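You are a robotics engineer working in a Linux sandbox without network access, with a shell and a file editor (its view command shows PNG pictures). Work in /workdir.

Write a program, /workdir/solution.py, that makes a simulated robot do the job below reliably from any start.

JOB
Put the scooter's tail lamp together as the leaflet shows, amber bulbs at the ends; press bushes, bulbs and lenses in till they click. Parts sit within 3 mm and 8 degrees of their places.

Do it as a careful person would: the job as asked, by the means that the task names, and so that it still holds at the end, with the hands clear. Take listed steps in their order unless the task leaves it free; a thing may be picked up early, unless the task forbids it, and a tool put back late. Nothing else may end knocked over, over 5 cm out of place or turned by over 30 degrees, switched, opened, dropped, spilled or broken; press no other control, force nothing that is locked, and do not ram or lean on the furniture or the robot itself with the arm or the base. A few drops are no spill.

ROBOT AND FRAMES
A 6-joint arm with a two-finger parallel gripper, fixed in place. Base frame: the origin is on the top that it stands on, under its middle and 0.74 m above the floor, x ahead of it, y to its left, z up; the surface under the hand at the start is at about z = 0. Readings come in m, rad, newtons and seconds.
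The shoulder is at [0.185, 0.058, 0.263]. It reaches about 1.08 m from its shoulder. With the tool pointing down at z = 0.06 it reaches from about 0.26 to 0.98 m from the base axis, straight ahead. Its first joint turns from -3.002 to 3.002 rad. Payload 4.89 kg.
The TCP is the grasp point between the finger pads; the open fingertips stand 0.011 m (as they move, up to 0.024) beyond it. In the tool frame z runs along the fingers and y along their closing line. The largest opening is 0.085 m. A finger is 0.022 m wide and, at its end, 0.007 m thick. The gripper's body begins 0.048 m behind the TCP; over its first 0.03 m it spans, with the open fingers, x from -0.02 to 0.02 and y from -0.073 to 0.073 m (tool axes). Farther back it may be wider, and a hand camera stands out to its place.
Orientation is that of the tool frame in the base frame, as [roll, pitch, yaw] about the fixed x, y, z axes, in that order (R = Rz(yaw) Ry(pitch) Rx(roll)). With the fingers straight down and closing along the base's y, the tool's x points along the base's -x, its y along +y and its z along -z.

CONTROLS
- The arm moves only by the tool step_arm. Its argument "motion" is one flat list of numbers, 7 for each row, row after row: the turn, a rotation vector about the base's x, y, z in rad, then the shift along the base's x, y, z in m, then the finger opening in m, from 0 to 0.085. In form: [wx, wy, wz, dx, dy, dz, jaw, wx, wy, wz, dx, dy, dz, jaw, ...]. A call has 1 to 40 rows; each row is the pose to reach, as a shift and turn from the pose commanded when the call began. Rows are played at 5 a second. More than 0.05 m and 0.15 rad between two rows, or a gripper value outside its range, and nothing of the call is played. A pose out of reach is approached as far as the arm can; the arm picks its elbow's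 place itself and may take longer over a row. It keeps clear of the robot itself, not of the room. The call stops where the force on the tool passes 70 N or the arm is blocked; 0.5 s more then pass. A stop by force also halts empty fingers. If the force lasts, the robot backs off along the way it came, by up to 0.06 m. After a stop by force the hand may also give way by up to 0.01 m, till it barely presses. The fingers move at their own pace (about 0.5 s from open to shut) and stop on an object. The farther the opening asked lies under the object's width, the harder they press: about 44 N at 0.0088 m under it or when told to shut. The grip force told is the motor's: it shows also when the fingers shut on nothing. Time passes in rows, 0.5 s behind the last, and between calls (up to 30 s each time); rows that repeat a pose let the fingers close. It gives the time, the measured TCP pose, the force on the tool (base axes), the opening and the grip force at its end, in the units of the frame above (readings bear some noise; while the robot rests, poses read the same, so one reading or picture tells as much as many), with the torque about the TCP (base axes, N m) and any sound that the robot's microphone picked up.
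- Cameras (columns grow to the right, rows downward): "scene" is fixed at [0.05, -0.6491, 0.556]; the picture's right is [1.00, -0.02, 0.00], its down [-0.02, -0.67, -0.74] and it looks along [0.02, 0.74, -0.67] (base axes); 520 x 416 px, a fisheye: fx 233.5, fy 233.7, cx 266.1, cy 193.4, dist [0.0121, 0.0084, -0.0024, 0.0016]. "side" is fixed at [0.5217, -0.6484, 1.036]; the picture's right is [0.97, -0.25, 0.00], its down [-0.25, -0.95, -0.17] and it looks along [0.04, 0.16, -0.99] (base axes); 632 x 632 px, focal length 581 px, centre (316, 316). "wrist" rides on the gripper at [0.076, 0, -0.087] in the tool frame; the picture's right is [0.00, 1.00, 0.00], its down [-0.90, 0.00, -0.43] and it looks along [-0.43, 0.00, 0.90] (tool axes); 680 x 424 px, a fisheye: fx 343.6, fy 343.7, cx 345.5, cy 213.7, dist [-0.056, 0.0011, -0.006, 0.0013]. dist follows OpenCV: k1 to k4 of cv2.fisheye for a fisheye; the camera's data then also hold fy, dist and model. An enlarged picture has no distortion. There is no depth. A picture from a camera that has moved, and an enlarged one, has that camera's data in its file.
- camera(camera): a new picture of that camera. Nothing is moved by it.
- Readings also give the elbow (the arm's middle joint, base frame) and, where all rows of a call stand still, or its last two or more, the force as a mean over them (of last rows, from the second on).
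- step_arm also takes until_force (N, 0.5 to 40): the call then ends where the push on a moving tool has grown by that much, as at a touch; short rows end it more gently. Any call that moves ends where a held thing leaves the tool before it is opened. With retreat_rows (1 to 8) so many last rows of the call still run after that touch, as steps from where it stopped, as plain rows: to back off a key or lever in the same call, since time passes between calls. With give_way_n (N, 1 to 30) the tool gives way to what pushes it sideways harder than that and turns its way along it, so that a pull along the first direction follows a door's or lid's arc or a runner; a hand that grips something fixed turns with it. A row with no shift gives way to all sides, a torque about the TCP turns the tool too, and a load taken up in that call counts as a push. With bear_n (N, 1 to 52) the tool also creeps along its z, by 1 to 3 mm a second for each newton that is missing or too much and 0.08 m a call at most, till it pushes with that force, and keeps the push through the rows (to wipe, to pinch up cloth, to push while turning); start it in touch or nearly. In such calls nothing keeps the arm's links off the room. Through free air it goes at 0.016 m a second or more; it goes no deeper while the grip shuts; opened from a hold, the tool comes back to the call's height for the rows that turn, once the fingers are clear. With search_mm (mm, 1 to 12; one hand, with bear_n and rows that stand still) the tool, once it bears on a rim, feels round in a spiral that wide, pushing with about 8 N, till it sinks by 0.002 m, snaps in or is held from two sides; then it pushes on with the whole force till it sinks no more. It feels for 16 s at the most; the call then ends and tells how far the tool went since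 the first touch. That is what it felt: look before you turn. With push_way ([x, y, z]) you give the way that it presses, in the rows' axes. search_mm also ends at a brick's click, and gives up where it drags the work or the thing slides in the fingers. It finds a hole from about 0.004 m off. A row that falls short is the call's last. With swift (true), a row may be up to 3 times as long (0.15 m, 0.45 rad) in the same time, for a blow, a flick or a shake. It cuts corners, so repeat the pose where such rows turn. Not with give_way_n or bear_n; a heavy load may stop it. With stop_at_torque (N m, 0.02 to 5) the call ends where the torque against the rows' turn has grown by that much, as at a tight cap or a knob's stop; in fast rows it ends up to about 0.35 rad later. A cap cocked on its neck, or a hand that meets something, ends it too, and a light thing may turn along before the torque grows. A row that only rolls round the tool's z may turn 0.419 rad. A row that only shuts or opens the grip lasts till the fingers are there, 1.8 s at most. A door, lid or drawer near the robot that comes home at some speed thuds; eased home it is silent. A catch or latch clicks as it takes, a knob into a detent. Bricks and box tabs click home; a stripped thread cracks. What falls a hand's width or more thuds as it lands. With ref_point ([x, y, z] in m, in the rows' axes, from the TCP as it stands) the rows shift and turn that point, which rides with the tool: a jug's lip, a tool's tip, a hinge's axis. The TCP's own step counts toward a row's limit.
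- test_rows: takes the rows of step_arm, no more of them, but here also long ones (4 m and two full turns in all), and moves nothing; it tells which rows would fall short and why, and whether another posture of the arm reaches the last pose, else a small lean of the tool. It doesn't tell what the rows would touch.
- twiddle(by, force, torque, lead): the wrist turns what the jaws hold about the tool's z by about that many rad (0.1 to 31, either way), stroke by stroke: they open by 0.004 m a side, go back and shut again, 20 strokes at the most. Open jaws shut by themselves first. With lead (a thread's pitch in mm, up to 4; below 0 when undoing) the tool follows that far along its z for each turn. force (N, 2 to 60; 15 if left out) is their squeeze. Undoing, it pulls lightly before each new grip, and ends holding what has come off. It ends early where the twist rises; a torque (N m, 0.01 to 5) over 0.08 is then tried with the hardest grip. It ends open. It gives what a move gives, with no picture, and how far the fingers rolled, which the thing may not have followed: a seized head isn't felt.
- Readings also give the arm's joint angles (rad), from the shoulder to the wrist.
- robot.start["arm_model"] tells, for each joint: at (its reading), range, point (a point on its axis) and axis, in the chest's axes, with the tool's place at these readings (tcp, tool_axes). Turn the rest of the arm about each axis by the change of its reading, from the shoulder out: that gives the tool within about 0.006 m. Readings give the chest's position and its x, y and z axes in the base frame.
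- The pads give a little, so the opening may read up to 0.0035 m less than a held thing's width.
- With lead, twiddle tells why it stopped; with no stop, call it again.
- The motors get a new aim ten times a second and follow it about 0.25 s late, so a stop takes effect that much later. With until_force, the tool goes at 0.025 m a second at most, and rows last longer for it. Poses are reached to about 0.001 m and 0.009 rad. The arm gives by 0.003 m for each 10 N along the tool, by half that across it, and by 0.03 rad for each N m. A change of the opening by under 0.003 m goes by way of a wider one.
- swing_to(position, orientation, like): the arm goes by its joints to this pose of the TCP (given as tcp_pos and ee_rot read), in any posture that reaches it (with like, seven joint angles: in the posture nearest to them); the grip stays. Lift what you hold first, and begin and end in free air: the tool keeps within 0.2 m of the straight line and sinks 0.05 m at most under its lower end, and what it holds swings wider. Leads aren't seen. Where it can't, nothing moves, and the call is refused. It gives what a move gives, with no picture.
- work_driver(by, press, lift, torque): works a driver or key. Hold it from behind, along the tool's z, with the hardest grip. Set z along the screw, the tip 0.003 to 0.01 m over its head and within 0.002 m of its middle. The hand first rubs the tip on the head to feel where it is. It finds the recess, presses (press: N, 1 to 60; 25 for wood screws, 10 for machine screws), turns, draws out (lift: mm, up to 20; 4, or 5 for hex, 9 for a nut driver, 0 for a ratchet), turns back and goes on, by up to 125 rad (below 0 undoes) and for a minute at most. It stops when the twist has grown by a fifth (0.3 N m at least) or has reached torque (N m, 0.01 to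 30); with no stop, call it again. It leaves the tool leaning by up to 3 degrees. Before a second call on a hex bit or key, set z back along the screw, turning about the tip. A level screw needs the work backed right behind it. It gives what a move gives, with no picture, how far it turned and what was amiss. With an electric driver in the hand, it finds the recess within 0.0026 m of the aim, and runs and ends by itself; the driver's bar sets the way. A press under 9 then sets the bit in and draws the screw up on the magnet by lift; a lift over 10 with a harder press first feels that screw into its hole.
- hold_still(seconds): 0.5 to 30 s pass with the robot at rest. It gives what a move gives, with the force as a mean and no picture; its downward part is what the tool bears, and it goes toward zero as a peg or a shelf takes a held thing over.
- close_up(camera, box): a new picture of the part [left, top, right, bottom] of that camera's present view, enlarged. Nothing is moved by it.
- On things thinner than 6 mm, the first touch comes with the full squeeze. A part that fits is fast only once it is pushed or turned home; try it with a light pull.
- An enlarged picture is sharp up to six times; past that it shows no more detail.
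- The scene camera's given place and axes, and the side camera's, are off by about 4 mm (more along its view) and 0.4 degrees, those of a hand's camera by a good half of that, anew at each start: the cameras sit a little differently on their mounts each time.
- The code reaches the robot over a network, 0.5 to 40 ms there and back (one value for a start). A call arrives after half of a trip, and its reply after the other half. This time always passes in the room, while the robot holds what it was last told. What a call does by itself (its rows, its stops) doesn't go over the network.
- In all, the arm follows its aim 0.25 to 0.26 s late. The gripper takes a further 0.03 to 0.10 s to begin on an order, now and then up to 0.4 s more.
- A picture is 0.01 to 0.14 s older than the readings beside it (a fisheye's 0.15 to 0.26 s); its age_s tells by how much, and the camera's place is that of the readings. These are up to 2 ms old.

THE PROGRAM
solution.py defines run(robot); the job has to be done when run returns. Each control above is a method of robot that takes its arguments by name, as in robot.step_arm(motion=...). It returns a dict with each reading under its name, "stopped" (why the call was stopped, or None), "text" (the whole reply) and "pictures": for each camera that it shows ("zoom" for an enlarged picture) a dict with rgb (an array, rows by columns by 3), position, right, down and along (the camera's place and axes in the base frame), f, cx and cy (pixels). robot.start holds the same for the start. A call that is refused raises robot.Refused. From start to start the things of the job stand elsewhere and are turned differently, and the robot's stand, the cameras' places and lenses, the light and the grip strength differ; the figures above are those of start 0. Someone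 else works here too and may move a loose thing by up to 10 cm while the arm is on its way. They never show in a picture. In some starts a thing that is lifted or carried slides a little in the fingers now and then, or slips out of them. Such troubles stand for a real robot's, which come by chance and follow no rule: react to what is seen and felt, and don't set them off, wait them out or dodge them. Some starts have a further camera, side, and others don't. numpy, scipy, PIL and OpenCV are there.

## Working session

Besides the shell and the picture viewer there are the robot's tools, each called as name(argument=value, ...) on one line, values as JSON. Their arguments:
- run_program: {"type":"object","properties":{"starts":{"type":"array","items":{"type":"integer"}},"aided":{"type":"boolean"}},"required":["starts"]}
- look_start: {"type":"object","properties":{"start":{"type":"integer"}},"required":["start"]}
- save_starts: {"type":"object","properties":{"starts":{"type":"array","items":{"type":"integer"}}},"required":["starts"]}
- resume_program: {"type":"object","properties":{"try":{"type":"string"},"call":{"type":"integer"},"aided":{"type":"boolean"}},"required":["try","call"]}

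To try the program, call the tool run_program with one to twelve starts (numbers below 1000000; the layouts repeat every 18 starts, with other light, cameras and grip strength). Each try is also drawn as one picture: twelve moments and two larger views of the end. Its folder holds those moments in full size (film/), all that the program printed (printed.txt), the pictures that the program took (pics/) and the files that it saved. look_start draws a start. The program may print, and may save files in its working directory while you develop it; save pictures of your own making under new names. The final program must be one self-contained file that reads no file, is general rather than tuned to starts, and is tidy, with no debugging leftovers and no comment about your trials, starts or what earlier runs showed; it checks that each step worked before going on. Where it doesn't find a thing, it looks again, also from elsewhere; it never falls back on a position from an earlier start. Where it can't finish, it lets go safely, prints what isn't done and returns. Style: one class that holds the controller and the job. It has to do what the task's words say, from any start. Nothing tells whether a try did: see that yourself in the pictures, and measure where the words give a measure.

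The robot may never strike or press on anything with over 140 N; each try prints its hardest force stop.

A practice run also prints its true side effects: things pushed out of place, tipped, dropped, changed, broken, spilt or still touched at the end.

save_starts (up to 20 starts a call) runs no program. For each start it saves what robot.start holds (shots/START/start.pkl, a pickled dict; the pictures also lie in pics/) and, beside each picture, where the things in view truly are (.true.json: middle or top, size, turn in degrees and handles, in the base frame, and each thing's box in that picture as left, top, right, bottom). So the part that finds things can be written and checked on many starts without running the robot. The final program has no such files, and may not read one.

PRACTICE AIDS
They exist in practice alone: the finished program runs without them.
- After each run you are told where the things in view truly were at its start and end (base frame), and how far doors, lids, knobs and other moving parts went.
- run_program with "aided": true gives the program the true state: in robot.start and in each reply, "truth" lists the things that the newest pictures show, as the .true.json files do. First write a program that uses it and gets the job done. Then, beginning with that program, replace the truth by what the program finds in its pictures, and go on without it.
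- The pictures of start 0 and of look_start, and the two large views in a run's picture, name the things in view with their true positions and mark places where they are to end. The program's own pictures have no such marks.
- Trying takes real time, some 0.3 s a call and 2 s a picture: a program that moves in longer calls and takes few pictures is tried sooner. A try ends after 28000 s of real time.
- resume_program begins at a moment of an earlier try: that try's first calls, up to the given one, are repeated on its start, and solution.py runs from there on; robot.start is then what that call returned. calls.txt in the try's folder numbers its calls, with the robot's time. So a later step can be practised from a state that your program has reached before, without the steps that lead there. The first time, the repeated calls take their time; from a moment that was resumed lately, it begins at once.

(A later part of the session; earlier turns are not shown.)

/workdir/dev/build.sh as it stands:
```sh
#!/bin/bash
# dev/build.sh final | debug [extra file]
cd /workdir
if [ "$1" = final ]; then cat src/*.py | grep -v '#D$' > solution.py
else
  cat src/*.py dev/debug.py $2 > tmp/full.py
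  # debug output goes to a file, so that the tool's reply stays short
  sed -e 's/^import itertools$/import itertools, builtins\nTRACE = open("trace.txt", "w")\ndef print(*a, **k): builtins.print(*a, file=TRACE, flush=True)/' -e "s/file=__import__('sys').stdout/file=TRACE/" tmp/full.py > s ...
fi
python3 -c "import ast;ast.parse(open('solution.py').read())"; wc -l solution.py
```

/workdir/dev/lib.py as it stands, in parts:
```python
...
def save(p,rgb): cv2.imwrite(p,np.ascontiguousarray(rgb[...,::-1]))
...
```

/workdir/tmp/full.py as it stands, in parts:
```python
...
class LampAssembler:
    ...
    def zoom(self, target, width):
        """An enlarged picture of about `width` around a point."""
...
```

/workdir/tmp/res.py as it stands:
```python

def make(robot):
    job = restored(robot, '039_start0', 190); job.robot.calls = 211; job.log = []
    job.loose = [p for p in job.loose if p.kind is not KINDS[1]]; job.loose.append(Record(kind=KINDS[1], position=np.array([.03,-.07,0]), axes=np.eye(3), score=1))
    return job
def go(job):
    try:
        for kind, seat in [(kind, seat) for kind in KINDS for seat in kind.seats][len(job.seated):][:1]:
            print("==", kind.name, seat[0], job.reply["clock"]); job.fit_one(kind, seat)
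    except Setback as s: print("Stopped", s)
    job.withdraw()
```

run_program(starts=[114,115,116,117,118,119,120,121,122], aided=false)

```text
start 114: the program ran to its end; ended at 673 s after 585 calls; force stops 0; side effects: none; picture: runs/052_start114/film.png
truly, at the start (base frame, m): square reflector middle [0.421, -0.477, 0.012], turned -53.0 degrees; square grey seal middle [0.5, -0.066, 0.011], turned -35.0 degrees; long reflector middle [0.407, -0.216, 0.012], turned -150.0 degrees; long grey seal middle [0.67, -0.206, 0.011], turned -45.0 degrees; square reflector middle [0.37, -0.388, 0.012], turned -137.0 degrees; square grey seal middle [0.56, -0.146, 0.011], turned -48.0 degrees; amber lens middle [0.776, -0.47, 0.014], turned -171.0 degrees; amber flasher bulb middle [0.458, -0.435, 0.017], turned -141.0 degrees; red lens middle [0.607, -0.623, 0.014], turned -138.0 degrees; clear stop bulb middle [0.558, -0.489, 0.017], turned -112.0 degrees; clear stop bulb middle [0.497, -0.197, 0.017], turned -59.0 degrees; amber lens middle [0.894, -0.485, 0.014], turned 63.0 degrees; amber flasher bulb middle [0.518, -0.47, 0.017], turned -26.0 degrees; blue mounting bush middle [0.59, -0.523, 0.009], turned 115.0 degrees; blue mounting bush middle [0.733, -0.289, 0.009], turned 113.0 degrees; red pole washer middle [0.284, -0.11, 0.019], turned -45.0 degrees
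truly, at the end (base frame, m): square reflector middle [0.557, -0.276, 0.032], turned 45.0 degrees; square grey seal middle [0.671, -0.39, 0.036], turned -45.0 degrees; long reflector middle [0.614, -0.334, 0.032], turned -45.0 degrees; long grey seal middle [0.614, -0.333, 0.035], turned -45.0 degrees; square reflector middle [0.671, -0.39, 0.032], turned -135.0 degrees; square grey seal middle [0.557, -0.276, 0.036], turned -45.0 degrees; amber lens middle [0.557, -0.276, 0.051], turned -135.0 degrees; amber flasher bulb middle [0.671, -0.391, 0.04], turned -126.0 degrees; red lens middle [0.614, -0.334, 0.051], turned 135.0 degrees; clear stop bulb middle [0.6, -0.319, 0.04], turned -97.0 degrees; clear stop bulb middle [0.628, -0.348, 0.04], turned -58.0 degrees; amber lens middle [0.671, -0.391, 0.051], turned 135.0 degrees; amber flasher bulb middle [0.557, -0.276, 0.04], turned -11.0 degrees; blue mounting bush middle [0.691, -0.344, 0.024], turned 133.0 degrees; blue mounting bush middle [0.603, -0.256, 0.024], turned 52.0 degrees; bulb holder block middle [0.543, -0.404, 0.009], turned -45.0 degrees
The lamp is put together.

start 115: the program ran to its end; ended at 649 s after 584 calls; force stops 0; side effects: none; picture: runs/052_start115/film.png
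truly, at the start (base frame, m): square reflector middle [0.39, 0.032, 0.012], turned -97.0 degrees; square grey seal middle [0.366, 0.338, 0.011], turned -25.0 degrees; long reflector middle [0.374, 0.21, 0.012], turned 129.0 degrees; long grey seal middle [0.582, 0.367, 0.011], turned -3.0 degrees; square reflector middle [0.551, 0.061, 0.012], turned -102.0 degrees; square grey seal middle [0.481, 0.373, 0.011], turned 4.0 degrees; amber lens middle [0.691, 0.045, 0.014], turned 52.0 degrees; amber flasher bulb middle [0.484, 0.132, 0.017], turned -73.0 degrees; red lens middle [0.869, 0.167, 0.014], turned 64.0 degrees; clear stop bulb middle [0.695, 0.148, 0.023], turned 0.0 degrees; clear stop bulb middle [0.498, -0.009, 0.017], turned 117.0 degrees; amber lens middle [0.82, 0.291, 0.014], turned -164.0 degrees; amber flasher bulb middle [0.643, 0.19, 0.017], turned -150.0 degrees; blue mounting bush middle [0.791, 0.225, 0.009], turned 180.0 degrees; blue mounting bush middle [0.938, 0.418, 0.009], turned 102.0 degrees
truly, at the end (base frame, m): square reflector middle [0.701, 0.248, 0.032], turned -90.0 degrees; square grey seal middle [0.701, 0.249, 0.036], turned 0.0 degrees; long reflector middle [0.62, 0.248, 0.032], turned 180.0 degrees; long grey seal middle [0.62, 0.248, 0.036], turned 0.0 degrees; square reflector middle [0.539, 0.248, 0.032], turned 180.0 degrees; square grey seal middle [0.539, 0.249, 0.036], turned 0.0 degrees; amber lens middle [0.701, 0.248, 0.051], turned 90.0 degrees; amber flasher bulb middle [0.701, 0.248, 0.04], turned -59.0 degrees; red lens middle [0.62, 0.248, 0.051], turned 180.0 degrees; clear stop bulb middle [0.6, 0.248, 0.04], turned 11.0 degrees; clear stop bulb middle [0.64, 0.248, 0.04], turned 148.0 degrees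; amber lens middle [0.539, 0.248, 0.051], turned -90.0 degrees; amber flasher bulb middle [0.539, 0.248, 0.04], turned -76.0 degrees; blue mounting bush middle [0.558, 0.295, 0.024], turned 59.0 degrees; blue mounting bush middle [0.682, 0.295, 0.024], turned 179.0 degrees; bulb holder block middle [0.62, 0.148, 0.009], turned 0.0 degrees
The lamp is put together.

start 116: the program ran to its end; ended at 745 s after 633 calls; force stops 0; side effects: none; picture: runs/052_start116/film.png
truly, at the start (base frame, m): square reflector middle [0.514, -0.154, 0.012], turned 26.0 degrees; square grey seal middle [0.562, 0.015, 0.011], turned -63.0 degrees; long reflector middle [0.42, -0.334, 0.012], turned -14.0 degrees; long grey seal middle [0.76, -0.159, 0.011], turned -48.0 degrees; square reflector middle [0.437, -0.085, 0.012], turned 149.0 degrees; square grey seal middle [0.636, -0.055, 0.011], turned -59.0 degrees; amber lens middle [0.615, -0.495, 0.014], turned -13.0 degrees; amber flasher bulb middle [0.494, -0.371, 0.017], turned -52.0 degrees; red lens middle [0.854, -0.402, 0.014], turned -141.0 degrees; clear stop bulb middle [0.767, -0.433, 0.017], turned -102.0 degrees; clear stop bulb middle [0.588, -0.279, 0.023], turned -48.0 degrees; amber lens middle [0.774, -0.561, 0.014], turned -32.0 degrees; amber flasher bulb middle [0.537, -0.388, 0.017], turned -179.0 degrees; blue mounting bush middle [0.962, -0.365, 0.009], turned -21.0 degrees; blue mounting bush middle [0.812, -0.223, 0.009], turned -12.0 degrees; red pole washer middle [0.355, -0.039, 0.019], turned -45.0 degrees
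truly, at the end (base frame, m): square reflector middle [0.627, -0.206, 0.032], turned -45.0 degrees; square grey seal middle [0.742, -0.32, 0.035], turned -45.0 degrees; long reflector middle [0.685, -0.263, 0.032], turned -45.0 degrees; long grey seal middle [0.684, -0.263, 0.036], turned -45.0 degrees; square reflector middle [0.742, -0.32, 0.032], turned 135.0 degrees; square grey seal middle [0.628, -0.205, 0.035], turned -45.0 degrees; amber lens middle [0.742, -0.32, 0.051], turned 45.0 degrees; amber flasher bulb middle [0.742, -0.32, 0.04], turned -21.0 degrees; red lens middle [0.685, -0.263, 0.051], turned -45.0 degrees; clear stop bulb middle [0.67, -0.249, 0.04], turned -57.0 degrees; clear stop bulb middle [0.699, -0.277, 0.04], turned -34.0 degrees; amber lens middle [0.627, -0.206, 0.051], turned -135.0 degrees; amber flasher bulb middle [0.627, -0.206, 0.04], turned -165.0 degrees; blue mounting bush middle [0.674, -0.186, 0.024], turned 40.0 degrees; blue mounting bush middle [0.762, -0.273, 0.024], turned -27.0 degrees; bulb holder block middle [0.638, -0.335, 0.009], turned -48.0 degrees
amber lens: it slipped out of the fingers; trying again
The lamp is put together.

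start 117: the program ran to its end; ended at 857 s after 684 calls; force stops 0; side effects: none; picture: runs/052_start117/film.png
truly, at the start (base frame, m): square reflector middle [0.511, 0.08, 0.012], turned 42.0 degrees; square grey seal middle [0.57, 0.35, 0.011], turned -23.0 degrees; long reflector middle [0.616, 0.13, 0.012], turned -168.0 degrees; long grey seal middle [0.804, 0.361, 0.011], turned 0.0 degrees; square reflector middle [0.588, 0.25, 0.012], turned 102.0 degrees; square grey seal middle [0.705, 0.376, 0.011], turned -8.0 degrees; amber lens middle [0.942, 0.061, 0.014], turned 17.0 degrees; amber flasher bulb middle [0.769, 0.058, 0.017], turned -22.0 degrees; red lens middle [1.065, 0.248, 0.014], turned 163.0 degrees; clear stop bulb middle [0.949, 0.146, 0.017], turned 65.0 degrees; clear stop bulb middle [0.727, 0.035, 0.017], turned 46.0 degrees; amber lens middle [1.07, 0.132, 0.014], turned 87.0 degrees; amber flasher bulb middle [0.816, 0.06, 0.017], turned 99.0 degrees; blue mounting bush middle [1.002, 0.161, 0.009], turned -160.0 degrees; blue mounting bush middle [1.058, 0.028, 0.009], turned -175.0 degrees; bulb holder block middle [0.82, 0.148, 0.009], turned 0.0 degrees
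truly, at the end (base frame, m): square reflector middle [0.901, 0.248, 0.032], turned 90.0 degrees; square grey seal middle [0.901, 0.248, 0.036], turned 0.0 degrees; long reflector middle [0.821, 0.248, 0.032], turned -180.0 degrees; long grey seal middle [0.82, 0.248, 0.036], turned 0.0 degrees; square reflector middle [0.739, 0.248, 0.032], turned 0.0 degrees; square grey seal middle [0.739, 0.248, 0.036], turned 0.0 degrees; amber lens middle [0.739, 0.248, 0.051], turned 180.0 degrees; amber flasher bulb middle [0.901, 0.248, 0.04], turned -7.0 degrees; red lens middle [0.82, 0.248, 0.051], turned 180.0 degrees; clear stop bulb middle [0.8, 0.248, 0.04], turned 140.0 degrees; clear stop bulb middle [0.84, 0.248, 0.04], turned 60.0 degrees; amber lens middle [0.901, 0.248, 0.051], turned 90.0 degrees; amber flasher bulb middle [0.739, 0.248, 0.04], turned 128.0 degrees; blue mounting bush middle [0.758, 0.295, 0.024], turned 61.0 degrees; blue mounting bush middle [0.882, 0.295, 0.024], turned -159.0 degrees; bulb holder block middle [0.82, 0.148, 0.009], turned 0.0 degrees
The lamp is put together.

start 118: the program ran to its end; ended at 300 s after 279 calls; force stops 0; side effects: none; picture: runs/052_start118/film.png
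truly, at the start (base frame, m): square reflector middle [0.495, -0.263, 0.012], turned -64.0 degrees; square grey seal middle [0.491, -0.074, 0.011], turned -46.0 degrees; long reflector middle [0.554, -0.172, 0.012], turned 4.0 degrees; long grey seal middle [0.74, -0.207, 0.011], turned -42.0 degrees; square reflector middle [0.564, 0.034, 0.012], turned 13.0 degrees; square grey seal middle [0.662, -0.142, 0.011], turned -51.0 degrees; amber lens middle [0.836, -0.323, 0.014], turned -56.0 degrees; amber flasher bulb middle [0.471, -0.354, 0.017], turned -171.0 degrees; red lens middle [0.842, -0.514, 0.014], turned -8.0 degrees; clear stop bulb middle [0.596, -0.537, 0.017], turned -45.0 degrees; clear stop bulb middle [0.473, -0.472, 0.017], turned -156.0 degrees; amber lens middle [0.749, -0.645, 0.014], turned 120.0 degrees; amber flasher bulb middle [0.55, -0.405, 0.017], turned 157.0 degrees; blue mounting bush middle [0.874, -0.608, 0.009], turned -136.0 degrees; blue mounting bush middle [0.594, -0.476, 0.009], turned -117.0 degrees; bulb holder block middle [0.614, -0.404, 0.009], turned -45.0 degrees
truly, at the end (base frame, m): square reflector middle [0.495, -0.263, 0.012], turned -64.0 degrees; square grey seal middle [0.491, -0.074, 0.011], turned -46.0 degrees; long reflector middle [0.554, -0.172, 0.012], turned 4.0 degrees; long grey seal middle [0.74, -0.207, 0.011], turned -42.0 degrees; square reflector middle [0.564, 0.034, 0.012], turned 13.0 degrees; square grey seal middle [0.662, -0.142, 0.011], turned -51.0 degrees; amber lens middle [0.836, -0.323, 0.014], turned -56.0 degrees; amber flasher bulb middle [0.471, -0.354, 0.017], turned -171.0 degrees; red lens middle [0.842, -0.514, 0.014], turned -8.0 degrees; clear stop bulb middle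 [0.596, -0.537, 0.017], turned -45.0 degrees; clear stop bulb middle [0.473, -0.472, 0.017], turned -156.0 degrees; amber lens middle [0.749, -0.645, 0.014], turned 120.0 degrees; amber flasher bulb middle [0.55, -0.405, 0.017], turned 157.0 degrees; blue mounting bush middle [0.674, -0.257, 0.024], turned -106.0 degrees; blue mounting bush middle [0.67, -0.301, 0.029], turned 172.0 degrees; bulb holder block middle [0.614, -0.404, 0.009], turned -45.0 degrees
blue bush: it slipped out of the fingers; trying again
blue bush: there is no way to grip or move it; trying again
blue bush: there is no way to grip or move it; trying again
blue bush: there is no way to grip or move it; trying again
blue bush: there is no way to grip or move it; trying again
blue bush: there is no way to grip or move it; trying again
blue bush: there is no way to grip or move it; trying again
blue bush: there is no way to grip or move it; trying again
blue bush: there is no way to grip or move it; trying again
blue bush: there is no way to grip or move it; trying again
blue bush: there is no way to grip or move it; trying again
blue bush: there is no way to grip or move it; trying again
blue bush: there is no way to grip or move it; trying again
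blue bush: there is no way to grip or move it; trying again
blue bush: there is no way to grip or move it; trying again
blue bush: there is no way to grip or move it; trying again
blue bush: there is no way to grip or move it; trying again
blue bush: there is no way to grip or move it; trying again
Stopped: the blue bush could not be put in. Not in place: blue bush, square reflector, square reflector, long reflector, amber bulb, amber bulb, clear bulb, clear bulb, square seal, square seal, long seal, amber lens, amber lens, red lens

start 119: the program ran to its end; ended at 690 s after 606 calls; force stops 0; side effects: none; picture: runs/052_start119/film.png
truly, at the start (base frame, m): square reflector middle [0.479, -0.405, 0.012], turned -169.0 degrees; square grey seal middle [0.569, 0.025, 0.011], turned -26.0 degrees; long reflector middle [0.53, -0.083, 0.012], turned 142.0 degrees; long grey seal middle [0.755, -0.145, 0.011], turned -51.0 degrees; square reflector middle [0.446, -0.197, 0.012], turned 147.0 degrees; square grey seal middle [0.647, -0.048, 0.011], turned -46.0 degrees; amber lens middle [0.744, -0.487, 0.014], turned -163.0 degrees; amber flasher bulb middle [0.594, -0.324, 0.023], turned -44.0 degrees; red lens middle [0.835, -0.416, 0.014], turned -36.0 degrees; clear stop bulb middle [0.553, -0.426, 0.017], turned -31.0 degrees; clear stop bulb middle [0.561, -0.161, 0.017], turned 82.0 degrees; amber lens middle [0.991, -0.318, 0.014], turned -133.0 degrees; amber flasher bulb middle [0.662, -0.323, 0.017], turned 42.0 degrees; blue mounting bush middle [0.874, -0.541, 0.009], turned 175.0 degrees; blue mounting bush middle [0.638, -0.51, 0.009], turned -40.0 degrees; bulb holder block middle [0.612, -0.341, 0.009], turned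 -44.0 degrees
truly, at the end (base frame, m): square reflector middle [0.627, -0.205, 0.032], turned 135.0 degrees; square grey seal middle [0.742, -0.32, 0.036], turned -45.0 degrees; long reflector middle [0.684, -0.263, 0.032], turned 135.0 degrees; long grey seal middle [0.685, -0.263, 0.036], turned -45.0 degrees; square reflector middle [0.742, -0.32, 0.032], turned 135.0 degrees; square grey seal middle [0.628, -0.206, 0.036], turned -45.0 degrees; amber lens middle [0.627, -0.206, 0.051], turned -135.0 degrees; amber flasher bulb middle [0.742, -0.32, 0.04], turned -29.0 degrees; red lens middle [0.685, -0.263, 0.051], turned -45.0 degrees; clear stop bulb middle [0.67, -0.249, 0.04], turned -16.0 degrees; clear stop bulb middle [0.699, -0.277, 0.04], turned 82.0 degrees; amber lens middle [0.742, -0.32, 0.051], turned -135.0 degrees; amber flasher bulb middle [0.627, -0.206, 0.04], turned 117.0 degrees; blue mounting bush middle [0.762, -0.273, 0.024], turned -95.0 degrees; blue mounting bush middle [0.674, -0.186, 0.024], turned -102.0 degrees; bulb holder block middle [0.612, -0.341, 0.009], turned -44.0 degrees
The lamp is put together.

start 120: the program ran to its end; ended at 678 s after 598 calls; force stops 0; side effects: none; picture: runs/052_start120/film.png
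truly, at the start (base frame, m): square reflector middle [0.357, -0.252, 0.012], turned -164.0 degrees; square grey seal middle [0.46, -0.058, 0.011], turned -43.0 degrees; long reflector middle [0.251, -0.217, 0.012], turned 118.0 degrees; long grey seal middle [0.654, -0.189, 0.011], turned -49.0 degrees; square reflector middle [0.424, -0.462, 0.012], turned -179.0 degrees; square grey seal middle [0.542, -0.112, 0.011], turned -68.0 degrees; amber lens middle [0.733, -0.458, 0.014], turned 101.0 degrees; amber flasher bulb middle [0.49, -0.351, 0.023], turned -45.0 degrees; red lens middle [0.889, -0.415, 0.014], turned 33.0 degrees; clear stop bulb middle [0.506, -0.444, 0.017], turned 13.0 degrees; clear stop bulb middle [0.385, -0.349, 0.017], turned 163.0 degrees; amber lens middle [0.649, -0.515, 0.014], turned -84.0 degrees; amber flasher bulb middle [0.526, -0.387, 0.023], turned -45.0 degrees; blue mounting bush middle [0.475, -0.277, 0.009], turned -179.0 degrees; blue mounting bush middle [0.71, -0.294, 0.009], turned -15.0 degrees; seal rest middle [0.542, -0.112, 0.005], turned -68.0 degrees
truly, at the end (base frame, m): square reflector middle [0.636, -0.356, 0.032], turned -135.0 degrees; square grey seal middle [0.636, -0.356, 0.036], turned -45.0 degrees; long reflector middle [0.579, -0.298, 0.032], turned 135.0 degrees; long grey seal middle [0.578, -0.298, 0.036], turned -45.0 degrees; square reflector middle [0.521, -0.241, 0.032], turned 45.0 degrees; square grey seal middle [0.521, -0.241, 0.035], turned -45.0 degrees; amber lens middle [0.521, -0.241, 0.051], turned -135.0 degrees; amber flasher bulb middle [0.521, -0.241, 0.04], turned -30.0 degrees; red lens middle [0.579, -0.298, 0.051], turned -45.0 degrees; clear stop bulb middle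 [0.564, -0.284, 0.04], turned 29.0 degrees; clear stop bulb middle [0.593, -0.312, 0.04], turned 178.0 degrees; amber lens middle [0.636, -0.355, 0.051], turned -45.0 degrees; amber flasher bulb middle [0.636, -0.355, 0.04], turned -30.0 degrees; blue mounting bush middle [0.568, -0.221, 0.024], turned -179.0 degrees; blue mounting bush middle [0.656, -0.309, 0.024], turned -15.0 degrees; bulb holder block middle [0.507, -0.369, 0.009], turned -45.0 degrees
The lamp is put together.

start 121: the program ran to its end; ended at 657 s after 573 calls; force stops 0; side effects: none; picture: runs/052_start121/film.png
truly, at the start (base frame, m): square reflector middle [0.377, -0.076, 0.012], turned -150.0 degrees; square grey seal middle [0.53, 0.001, 0.011], turned -46.0 degrees; long reflector middle [0.427, -0.181, 0.012], turned 8.0 degrees; long grey seal middle [0.681, -0.157, 0.011], turned -43.0 degrees; square reflector middle [0.288, -0.121, 0.012], turned -148.0 degrees; square grey seal middle [0.58, -0.074, 0.011], turned -57.0 degrees; amber lens middle [0.604, -0.49, 0.014], turned 101.0 degrees; amber flasher bulb middle [0.525, -0.316, 0.023], turned -45.0 degrees; red lens middle [0.779, -0.452, 0.014], turned -31.0 degrees; clear stop bulb middle [0.612, -0.331, 0.017], turned -150.0 degrees; clear stop bulb middle [0.433, -0.303, 0.017], turned -99.0 degrees; amber lens middle [0.516, -0.428, 0.014], turned 74.0 degrees; amber flasher bulb middle [0.541, -0.267, 0.017], turned -36.0 degrees; blue mounting bush middle [0.631, -0.642, 0.009], turned -98.0 degrees; blue mounting bush middle [0.717, -0.5, 0.009], turned 26.0 degrees; bulb holder block middle [0.543, -0.334, 0.009], turned -45.0 degrees
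truly, at the end (base frame, m): square reflector middle [0.556, -0.206, 0.032], turned -45.0 degrees; square grey seal middle [0.671, -0.32, 0.036], turned -45.0 degrees; long reflector middle [0.614, -0.263, 0.032], turned -45.0 degrees; long grey seal middle [0.614, -0.262, 0.036], turned -45.0 degrees; square reflector middle [0.671, -0.32, 0.032], turned -134.0 degrees; square grey seal middle [0.557, -0.206, 0.036], turned -44.0 degrees; amber lens middle [0.671, -0.32, 0.051], turned 135.0 degrees; amber flasher bulb middle [0.671, -0.32, 0.04], turned -29.0 degrees; red lens middle [0.614, -0.263, 0.051], turned -45.0 degrees; clear stop bulb middle [0.6, -0.249, 0.04], turned 119.0 degrees; clear stop bulb middle [0.628, -0.277, 0.04], turned -84.0 degrees; amber lens middle [0.556, -0.206, 0.051], turned 45.0 degrees; amber flasher bulb middle [0.556, -0.206, 0.04], turned 55.0 degrees; blue mounting bush middle [0.691, -0.274, 0.024], turned 159.0 degrees; blue mounting bush middle [0.603, -0.186, 0.024], turned -18.0 degrees; bulb holder block middle [0.543, -0.334, 0.009], turned -45.0 degrees
The lamp is put together.

start 122: the program ran to its end; ended at 676 s after 598 calls; force stops 0; side effects: none; picture: runs/052_start122/film.png
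truly, at the start (base frame, m): square reflector middle [0.468, -0.417, 0.012], turned -35.0 degrees; square grey seal middle [0.477, -0.1, 0.011], turned -51.0 degrees; long reflector middle [0.414, -0.271, 0.012], turned 58.0 degrees; long grey seal middle [0.687, -0.222, 0.011], turned -45.0 degrees; square reflector middle [0.382, -0.169, 0.012], turned -147.0 degrees; square grey seal middle [0.558, -0.149, 0.011], turned -53.0 degrees; amber lens middle [0.746, -0.566, 0.014], turned -73.0 degrees; amber flasher bulb middle [0.545, -0.489, 0.017], turned -99.0 degrees; red lens middle [0.835, -0.504, 0.014], turned 174.0 degrees; clear stop bulb middle [0.686, -0.604, 0.017], turned -71.0 degrees; clear stop bulb middle [0.49, -0.351, 0.023], turned -45.0 degrees; amber lens middle [0.623, -0.656, 0.014], turned -45.0 degrees; amber flasher bulb middle [0.635, -0.428, 0.017], turned 125.0 degrees; blue mounting bush middle [0.561, -0.358, 0.009], turned 174.0 degrees; blue mounting bush middle [0.74, -0.302, 0.009], turned 84.0 degrees; black pickup middle [0.402, 0.02, 0.014], turned -37.0 degrees
truly, at the end (base frame, m): square reflector middle [0.557, -0.276, 0.032], turned -135.0 degrees; square grey seal middle [0.672, -0.391, 0.036], turned -45.0 degrees; long reflector middle [0.614, -0.334, 0.032], turned 135.0 degrees; long grey seal middle [0.614, -0.333, 0.036], turned -45.0 degrees; square reflector middle [0.671, -0.39, 0.032], turned -135.0 degrees; square grey seal middle [0.557, -0.276, 0.035], turned -45.0 degrees; amber lens middle [0.557, -0.276, 0.051], turned 45.0 degrees; amber flasher bulb middle [0.671, -0.391, 0.04], turned -83.0 degrees; red lens middle [0.614, -0.334, 0.051], turned 135.0 degrees; clear stop bulb middle [0.628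, -0.348, 0.04], turned 5.0 degrees; clear stop bulb middle [0.6, -0.319, 0.04], turned -29.0 degrees; amber lens middle [0.671, -0.391, 0.051], turned -135.0 degrees; amber flasher bulb middle [0.557, -0.276, 0.04], turned -162.0 degrees; blue mounting bush middle [0.603, -0.256, 0.024], turned -7.0 degrees; blue mounting bush middle [0.691, -0.344, 0.024], turned 84.0 degrees; bulb holder block middle [0.543, -0.404, 0.009], turned -45.0 degrees
The lamp is put together.
```

View /workdir/runs/052_start118/film.png

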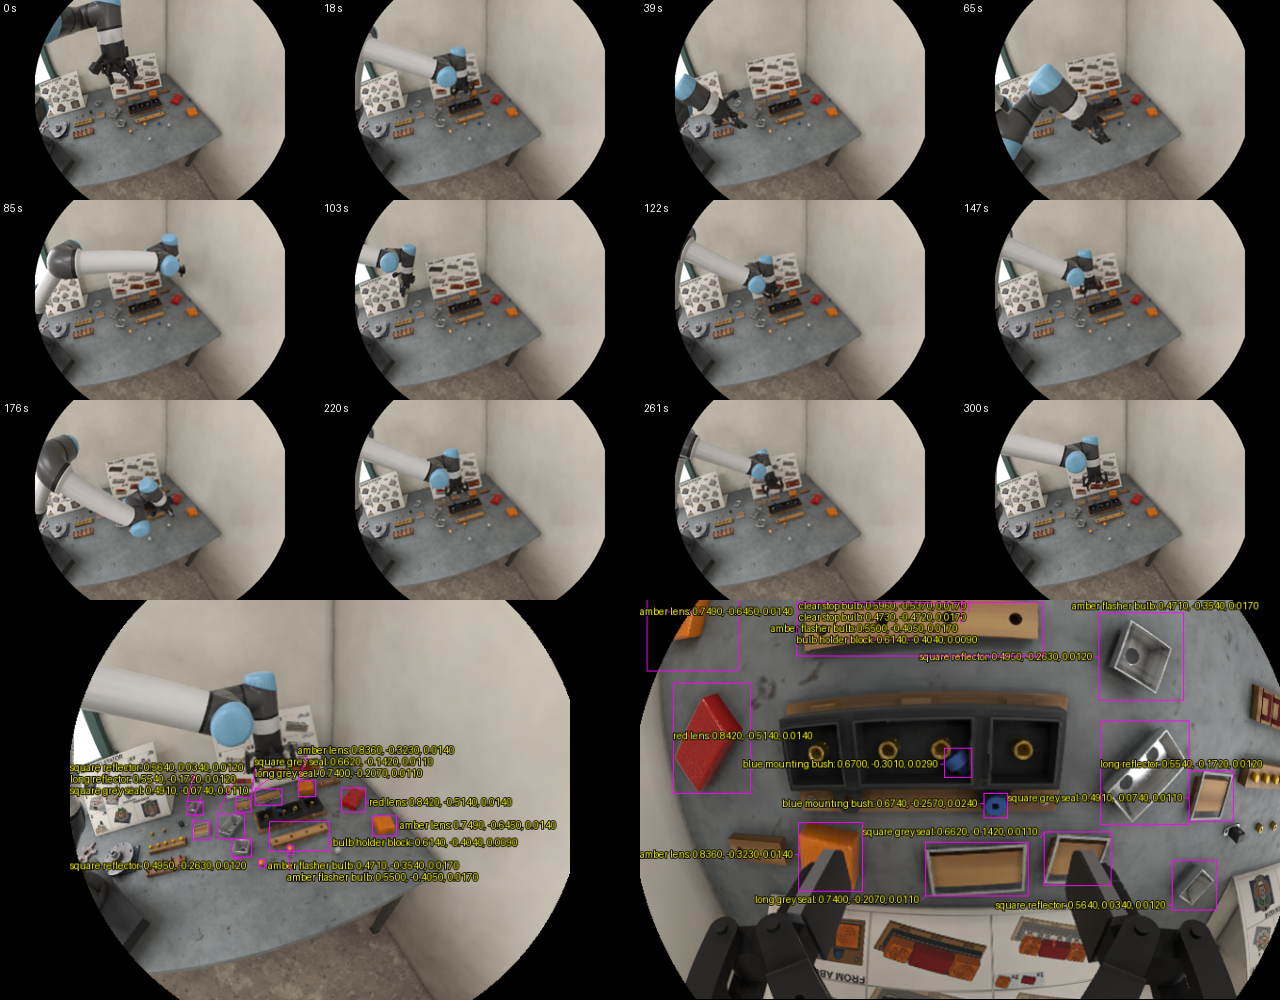

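```bash
cd /workdir; ls runs/052_start118 runs/052_start118/pics | head -120 | tr '\n' ' '; echo; cut -c1-200 runs/052_start118/calls.txt | sed -n 60,130p; cat dev/res.sh; cat dev/debug.py
```

```text
runs/052_start118: calls.txt film film.png pics printed.txt solution.py  runs/052_start118/pics: 000_scene.json 000_scene.png 000_side.json 000_side.png 000_wrist.json 000_wrist.png 003_wrist.json 003_wrist.png 004_zoom.json 004_zoom.png 007_wrist.json 007_wrist.png 008_zoom.json 008_zoom.png 010_wrist.json 010_wrist.png 011_zoom.json 011_zoom.png 014_wrist.json 014_wrist.png 015_zoom.json 015_zoom.png 017_zoom.json 017_zoom.png 021_zoom.json 021_zoom.png 024_zoom.json 024_zoom.png 027_zoom.json 027_zoom.png 031_zoom.json 031_zoom.png 034_zoom.json 034_zoom.png 037_zoom.json 037_zoom.png 041_zoom.json 041_zoom.png 045_zoom.json 045_zoom.png 048_zoom.json 048_zoom.png 052_zoom.json 052_zoom.png 056_zoom.json 056_zoom.png 060_zoom.json 060_zoom.png 063_zoom.json 063_zoom.png 067_zoom.json 067_zoom.png 071_zoom.json 071_zoom.png 074_zoom.json 074_zoom.png 078_zoom.json 078_zoom.png 082_zoom.json 082_zoom.png 086_zoom.json 086_zoom.png 090_zoom.json 090_zoom.png 093_zoom.json 093_zoom.png 097_zoom.json 097_zoom.png 100_zoom.json 100_zoom.png 107_zoom.json 107_zoom.png 120_zoom.json 120_zoom.png 123_zoom.json 123_zoom.png 127_zoom.json 127_zoom.png 130_zoom.json 130_zoom.png 133_zoom.json 133_zoom.png 137_zoom.json 137_zoom.png 140_zoom.json 140_zoom.png 144_zoom.json 144_zoom.png 147_zoom.json 147_zoom.png 150_zoom.json 150_zoom.png 154_zoom.json 154_zoom.png 157_zoom.json 157_zoom.png 163_zoom.json 163_zoom.png 170_zoom.json 170_zoom.png 182_zoom.json 182_zoom.png 186_zoom.json 186_zoom.png 192_zoom.json 192_zoom.png 201_zoom.json 201_zoom.png 213_zoom.json 213_zoom.png 216_zoom.json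 
60 72.3 s close_up
61 74.0 s test_rows
62 76.9 s step_arm
63 76.9 s close_up
64 79.5 s test_rows
65 82.2 s step_arm
66 82.2 s close_up
67 84.8 s test_rows
68 86.7 s step_arm
69 86.7 s close_up
70 88.8 s test_rows
71 90.7 s step_arm
72 90.7 s close_up
73 92.9 s test_rows
74 97.1 s step_arm
75 97.1 s close_up
76 98.9 s test_rows
77 101.4 s step_arm
78 101.4 s close_up
79 103.3 s test_rows
80 106.8 s step_arm
81 106.8 s close_up
82 106.9 s test_rows
83 108.6 s step_arm
84 108.6 s close_up
85 109.2 s test_rows
86 109.3 s test_rows
87 110.2 s step_arm
88 111.7 s step_arm
89 112.8 s step_arm
90 112.8 s close_up
91 114.4 s step_arm
92 115.7 s step_arm
93 117.0 s step_arm
94 118.2 s step_arm
95 118.2 s test_rows
96 122.0 s step_arm
97 122.0 s test_rows
98 123.0 s step_arm
99 124.5 s step_arm
100 126.2 s step_arm
101 126.2 s close_up
102 126.3 s test_rows
103 128.0 s step_arm
104 128.0 s close_up
105 128.2 s test_rows
106 131.1 s step_arm
107 131.1 s close_up
108 131.4 s test_rows
109 134.3 s step_arm
110 134.3 s close_up
111 134.7 s test_rows
112 136.4 s step_arm
113 136.4 s close_up
114 136.5 s test_rows
115 138.2 s step_arm
116 138.2 s close_up
117 140.0 s test_rows
118 142.9 s step_arm
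119 142.9 s close_up
120 144.6 s test_rows
121 147.5 s step_arm
122 147.5 s close_up
123 149.5 s test_rows
124 151.2 s step_arm
125 151.2 s close_up
126 151.3 s test_rows
127 153.0 s step_arm
128 153.0 s close_up
129 154.5 s test_rows
130 157.6 s step_arm
#!/bin/bash
# dev/res.sh RUN STATE CALL NTASKS [python line]
cat > /workdir/tmp/res.py <<F

def make(robot):
    job = restored(robot, '$1', $2); job.robot.calls = $3; job.log = []
    ${5:-pass}
    return job
def go(job):
    try:
        for kind, seat in [(kind, seat) for kind in KINDS for seat in kind.seats][len(job.seated):][:$4]:
            print("==", kind.name, seat[0], job.reply["clock"]); job.fit_one(kind, seat)
    except Setback as s: print("Stopped", s)
    job.withdraw()
F
/workdir/dev/build.sh debug tmp/res.py


import pickle, time, traceback, gzip
NAMES = dict(zip(["blue mounting bush","square reflector","long reflector","amber flasher bulb","clear stop bulb","square grey seal","long grey seal","amber lens","red lens"], KINDS))
np.set_printoptions(suppress=True, linewidth=200)
class Debugged(LampAssembler):
    log = []; count = 0
    def debug_picture(self, reply, name, view):
        view.n = len(self.log); view.truth = [dict(t, p=(np.array(t['centre']) - self.origin) @ self.frame) for t in reply.get("truth") or []]
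        self.log.append(dict(tag=name, picture={k: v for k, v in reply["pictures"][name].items() if k != "rgb"}, truth=reply.get("truth"), tcp=self.reply["tcp_pos"], rot=self.reply["ee_rot"], jaw=self.reply["opening"],
                             held=self.held and (self.held.kind.name, self.held.position, self.held.axes)))
    def vs_truth(self, part, view):
        ts = [t for t in view.truth if NAMES.get(t['name']) is part.kind]
        if not ts: return ''
        t = min(ts, key=lambda t: np.linalg.norm(t['p'] - middle_of(part)))
        return 'err %s tilt %s' % (((middle_of(part) - t['p']) * 1e3).round(1), t['tilt'])
    def debug_part(self, what, part, views, before=None):
        if part is None: print('  ', what, 'NONE', [v.n for v in views], [((t['p'] * 1e3).round().tolist(), t['tilt']) for t in views[0].truth if NAMES.get(t['name']) is self.kind_now]); return
        print('  ', what, [v.n for v in views], (middle_of(part) * 1e3).round(1), 'z', part.axes[:, 2].round(2), np.round(part.scores, 2),
              'moved %s' % ((middle_of(part) - middle_of(before)) * 1e3).round(1) if before else '', self.vs_truth(part, views[-1]))
    def debug_held(self, view, expected, *fits):
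        T = tool_axes(self.pose)
        print('   inhand', view.n, *['| %.2f %s %s' % (f.score, ((middle_of(f) - middle_of(expected)) @ T * 1e3).round(1), np.degrees(turn_between(expected.axes, f.axes) @ T).round(1)) for f in fits], self.vs_truth(expected, view))
    def debug_move(self, options):
        self.count += 1; stopped = self.reply['stopped']
        if self.reply.get('heard', 'snap') != 'snap' or (stopped and not options): print('     [%.0f s]' % self.reply['clock'], self.reply.get('heard', ''), (stopped or '')[:60], self.reply['opening'])
    def fit_one(self, kind, seat):
        self.checkpoint(); self.kind_now = kind
        super().fit_one(kind, seat)
    def checkpoint(self):
        state = {k: v for k, v in vars(self).items() if k not in ('robot', 'reply', 'layers', 'bench', 'count', 'kind_now')}
        pickle.dump((state, KINDS), gzip.open('state_%d.pkl.gz' % self.robot.calls, 'wb', compresslevel=1))
        print('   (call %d)' % self.robot.calls)

class Counting:
    def __init__(self, robot, calls=0): self.inner, self.calls, self.start, self.Refused = robot, calls, robot.start, robot.Refused
    def __getattr__(self, name):
        def call(**k):
            self.calls += 1
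            return getattr(self.inner, name)(**k)
        return call

def restored(robot, run, call):
    state, kinds = pickle.load(gzip.open('/workdir/runs/%s/state_%d.pkl.gz' % (run, call)))
    job = Debugged.__new__(Debugged); vars(job).update(state); job.robot = Counting(robot, call)
    for part in job.loose + job.seated: part.kind = KINDS[[k.name for k in kinds].index(part.kind.name)]
    job.failed_grasps = []; job.dropped_at = vars(job).get("dropped_at"); job.read(robot.start); job.bench = job.layers = None; job.rechart()
    return job

def make(robot): return Debugged(Counting(robot))
def go(job): job.work()

def run(robot):
    job = make(robot)
    try:
        go(job)
    except Exception:
        traceback.print_exc(limit=-3, file=__import__('sys').stdout)
    pickle.dump(dict(log=job.log, middle=job.origin, yaw=np.arctan2(job.frame[1, 0], job.frame[0, 0]), error=job.mount_error, tint=job.tint,
                     heights=job.bench and job.bench.heights.astype(np.float16)), open('log.pkl', 'wb'))
```

```bash
cd /workdir; ls runs/052_start118/pics/*.png | tail -40 | tr '\n' ' '; sed -n 130,200p runs/052_start118/calls.txt | cut -c1-60 | paste - - - ; python3 - <<'E'
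from PIL import Image
import glob
fs=sorted(glob.glob('runs/052_start118/pics/*zoom.png'))[-4:]
ims=[Image.open(f).convert('RGB') for f in fs]
print([i.size for i in ims])
W=Image.new('RGB',(1200,1200))
for k,i in enumerate(ims): W.paste(i.resize((600,600)),(600*(k%2),600*(k//2)))
W.save('tmp/v.png')
E
```

```text
runs/052_start118/pics/154_zoom.png runs/052_start118/pics/157_zoom.png runs/052_start118/pics/163_zoom.png runs/052_start118/pics/170_zoom.png runs/052_start118/pics/182_zoom.png runs/052_start118/pics/186_zoom.png runs/052_start118/pics/192_zoom.png runs/052_start118/pics/201_zoom.png runs/052_start118/pics/213_zoom.png runs/052_start118/pics/216_zoom.png runs/052_start118/pics/219_zoom.png runs/052_start118/pics/223_zoom.png runs/052_start118/pics/226_zoom.png runs/052_start118/pics/229_zoom.png runs/052_start118/pics/232_zoom.png runs/052_start118/pics/235_zoom.png runs/052_start118/pics/239_zoom.png runs/052_start118/pics/242_zoom.png runs/052_start118/pics/245_zoom.png runs/052_start118/pics/248_zoom.png runs/052_start118/pics/251_zoom.png runs/052_start118/pics/255_zoom.png runs/052_start118/pics/258_zoom.png runs/052_start118/pics/261_zoom.png runs/052_start118/pics/264_zoom.png runs/052_start118/pics/267_zoom.png runs/052_start118/pics/271_zoom.png runs/052_start118/pics/274_zoom.png runs/052_start118/pics/277_zoom.png runs/052_start118/pics/280_zoom.png runs/052_start118/pics/283_zoom.png runs/052_start118/pics/286_zoom.png runs/052_start118/pics/290_zoom.png runs/052_start118/pics/293_zoom.png runs/052_start118/pics/296_zoom.png runs/052_start118/pics/299_zoom.png runs/052_start118/pics/302_zoom.png runs/052_start118/pics/305_zoom.png runs/052_start118/pics/309_zoom.png runs/052_start118/pics/312_zoom.png 130 157.6 s step_arm	131 157.6 s close_up	132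 157.7 s test_rows
133 159.6 s step_arm	134 159.6 s close_up	135 160.3 s test_rows
136 160.4 s test_rows	137 161.3 s step_arm	138 162.8 s step_arm
139 164.1 s step_arm	140 164.1 s close_up	141 165.0 s step_arm
142 166.7 s step_arm	143 168.0 s step_arm	144 169.3 s step_arm
145 170.5 s step_arm	146 170.5 s close_up	147 170.8 s test_rows
148 172.9 s step_arm	149 174.2 s step_arm	150 176.2 s step_arm
151 177.7 s step_arm	152 179.2 s step_arm	153 179.4 s test_rows
154 180.3 s step_arm	155 181.8 s step_arm	156 184.9 s step_arm
157 184.9 s close_up	158 185.0 s test_rows	159 186.7 s step_arm
160 186.7 s close_up	161 187.3 s test_rows	162 187.4 s test_rows
163 188.3 s step_arm	164 189.8 s step_arm	165 190.9 s step_arm
166 190.9 s close_up	167 191.8 s step_arm	168 193.3 s step_arm
169 194.6 s step_arm	170 195.9 s step_arm	171 197.1 s step_arm
172 197.2 s test_rows	173 200.8 s step_arm	174 200.9 s close_up
175 201.9 s step_arm	176 203.0 s step_arm	177 203.9 s step_arm
178 206.1 s step_arm	179 207.4 s step_arm	180 208.9 s step_arm
181 209.1 s test_rows	182 210.0 s step_arm	183 211.5 s step_arm
184 213.2 s step_arm	185 213.2 s close_up	186 213.3 s test_rows
187 215.0 s step_arm	188 215.0 s close_up	189 216.9 s test_rows
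190 218.6 s step_arm	191 218.6 s close_up	192 218.8 s test_rows
193 220.5 s step_arm	194 220.5 s close_up	195 222.4 s test_rows
196 224.1 s step_arm	197 224.1 s close_up	198 224.2 s test_rows
199 225.9 s step_arm	200 225.9 s close_up	
[(680, 680), (680, 680), (680, 680), (680, 680)]
```

View /workdir/tmp/v.png

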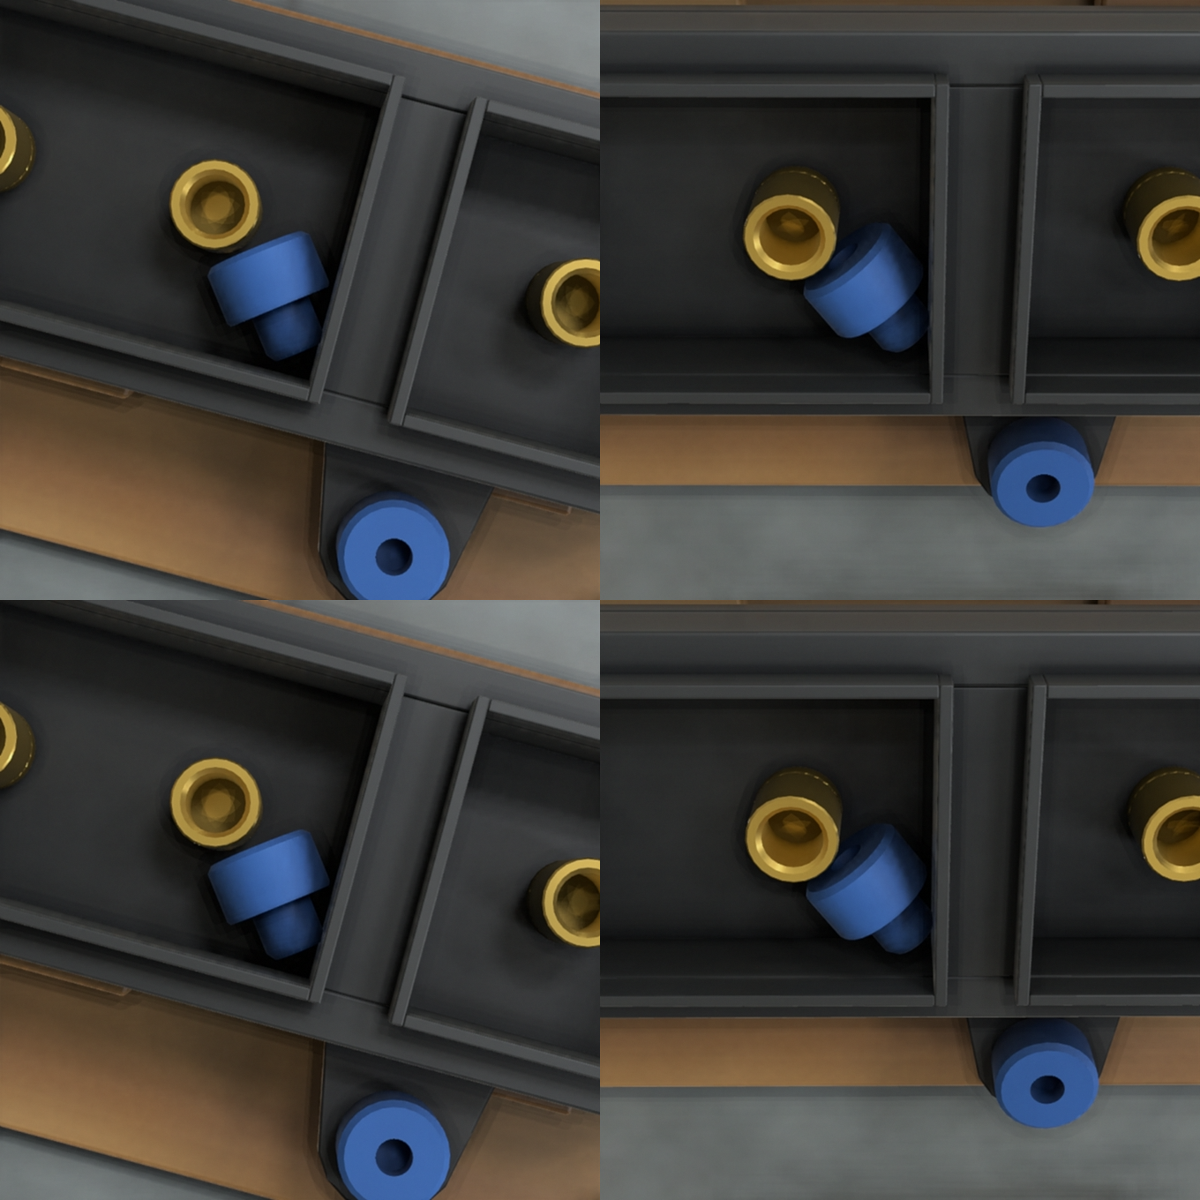

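```bash
cd /workdir; cat dev/drop3.py; echo ------; cat dev/flips.py; echo ------; cat dev/tr.sh; ls dev; ls runs/051_start109/state* | tr '\n' ' '; ls runs | tail -40 | tr '\n' ' '; df -h /workdir | tail -1; grep -h "slipped\|no longer\|no way" runs/05[012]*/trace.txt runs/052*/printed.txt runs/04[1]*/trace.txt runs/03[268]*/trace.txt runs/02[78]*/trace.txt 2>/dev/null | sort | uniq -c
```

```text
import random, inspect
class Dropping(Debugged):
    def fit_one(self, kind, seat):
        self.dice = random.Random(hash((round(float(self.origin[0]), 3), round(float(self.origin[1]), 3), len(self.seated), KINDS.index(kind), SEED)))
        self.to_drop, self.finds = True, 0
        try: super().fit_one(kind, seat)
        except Setback as s:
            print('  GAVE UP', s); self.withdraw()
    def looks_for(self, kind):
        self.finds += 1
        if self.finds > 7: raise Lost('too many finds')
        yield from itertools.islice(super().looks_for(kind), 3)
    def play(self, poses, **options):
        if self.held and self.to_drop and inspect.stack()[1].function == 'travel' and inspect.stack()[2].function == 'put_in':
            self.to_drop = False
            poses = steps_through(np.vstack([self.pose, poses]), 0.02, 0.135)
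            near = [i for i, p in enumerate(poses) if 0.045 < max(abs(p[0]) - 0.083, abs(p[1])) < 0.085]
            k = self.dice.choice(near) if near else self.dice.randrange(len(poses))
            poses = poses[:k + 1]
            super().play(np.vstack([poses, poses[-1:]]))
            jaw = self.jaw; self.jaw = min(jaw + 0.016, WIDEST); self.stay(3); self.jaw = jaw; self.stay(3)
            print('  DROPPED', self.held.kind.name, 'at', (carried_at(self.pose, self.held).position * 1e3).round(), self.reply['opening'])
            return 'dropped'
        return super().play(poses, **options)
SEED = 2
def make(robot): return Dropping(Counting(robot))
def go(job):
    job.find_lamp(); job.search(np.zeros(3), 0.42)
    for kind, seat in [(kind, seat) for kind in KINDS for seat in kind.seats if kind.line]:
        print("==", kind.name, seat[0], job.reply["clock"]); job.fit_one(kind, seat)
    job.withdraw()
------
import sys,re,glob
for d in sorted(glob.glob('runs/%s_*'%sys.argv[1])):
    T=open(d+'/trace.txt').read()
    for sec in T.split('\n== ')[1:]:
        after=sec.split('FLIPPED')[-1]; out=[]
        for l in after.split('\n'):
            if 'examined NONE' in l: out.append('none' if not out or not out[-1].startswith('none') else out.pop()+'.')
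            elif 'examined' in l: m=re.search(r'\] \[(.*?)\] z.*tilt (\d+)',l); out.append('t%s'%m[2] if m else 'seen?'); out[-1]+='(%s)'%','.join(str(round(float(x))) for x in m[1].split()) if m and len(out)==1 else ''
            elif 'grasp' in l and 'pregrasp' not in l: out.append('RIM' if 'RIM' in l else 'g')
            elif 'set down' in l: out.append('down')
            elif ' drag' in l: out.append('drag')
            elif 'seat [' in l: out.append('seat')
            elif 'trying again' in l: out.append('<%s>'%l.split(': ')[1][:14])
            elif 'GAVE UP' in l or 'Error' in l: out.append(l)
        print(d[5:],sec[:6],'FLIP' if 'FLIPPED' in sec else '----',' '.join(out)[:230])
------
#!/bin/bash
# dev/tr.sh RUN : the notable lines of a run's traces
for d in /workdir/runs/$1_start*; do echo "### ${d##*/}"; grep -E 'FOUND \[\(|again|NONE|drag|pressed|nudged|falls short|CPU|pop|thud|DROPPED|Error|Stopped|File |blocked|force on|search [46]' $d/trace.txt | grep -v 'snap stopped' | cut -c1-${2:-130} | uniq -c | sed 's/^ *1 //' | head -${3:-14}; done
base_explore.py
build.sh
cal3.npy
collect_run.py
cover.py
data.py
debug.py
dist.py
drop.py
drop2.py
drop3.py
drops.py
flip.py
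flips.py
grips.py
hous0.json
hous0.py
lib.py
lint.py
meas1.py
meas2.py
meas3.py
mem.py
off.py
old.py
proto1.py
proto2.py
proto3.py
proto4.py
regress.py
res.sh
sheet.py
short.sh
slide.py
slides.py
t1.py
t10.py
t11.py
t12.py
t13.py
t14.py
t15.py
t16.py
t17.py
t18.py
t19.py
t2.py
t20.py
t21.py
t22.py
t23.py
t24.py
t25.py
t26.py
t27.py
t28.py
t29.py
t3.py
t30.py
t31.py
t32.py
t33.py
t34.py
t35.py
t36.py
t37.py
t38.py
t39.py
t4.py
t40.py
t5.py
t6.py
t7.py
t8.py
t9.py
tr.sh
x1.py
x2.py
x3.py
runs/051_start109/state_124.pkl.gz runs/051_start109/state_155.pkl.gz runs/051_start109/state_196.pkl.gz runs/051_start109/state_233.pkl.gz runs/051_start109/state_271.pkl.gz runs/051_start109/state_297.pkl.gz runs/051_start109/state_327.pkl.gz runs/051_start109/state_355.pkl.gz runs/051_start109/state_386.pkl.gz runs/051_start109/state_426.pkl.gz runs/051_start109/state_462.pkl.gz runs/051_start109/state_498.pkl.gz runs/051_start109/state_525.pkl.gz runs/051_start109/state_552.pkl.gz runs/051_start109/state_72.pkl.gz 045_start2 045_start3 045_start4 045_start5 046_start0 047_start3 048_start0 049_start10 049_start11 049_start6 049_start7 049_start8 049_start9 050_start100 050_start101 050_start102 050_start103 050_start104 050_start96 050_start97 050_start98 050_start99 051_start105 051_start106 051_start107 051_start108 051_start109 051_start110 051_start111 051_start112 051_start113 052_start114 052_start115 052_start116 052_start117 052_start118 052_start119 052_start120 052_start121 052_start122 /dev/vda        252G   13G   69G  16% /
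      2 amber lens: it slipped out of the fingers; trying again
      4 blue bush: it is no longer where it was; trying again
      3 blue bush: it slipped out of the fingers; trying again
     32 blue bush: there is no way to grip or move it; trying again
      7 long reflector: it slipped out of the fingers; trying again
      3 long seal: it slipped out of the fingers; trying again
      2 red lens: it is no longer where it was; trying again
      4 square reflector: it slipped out of the fingers; trying again
      4 square seal: it slipped out of the fingers; trying again
      1 square seal: there is no way to grip or move it; trying again
```

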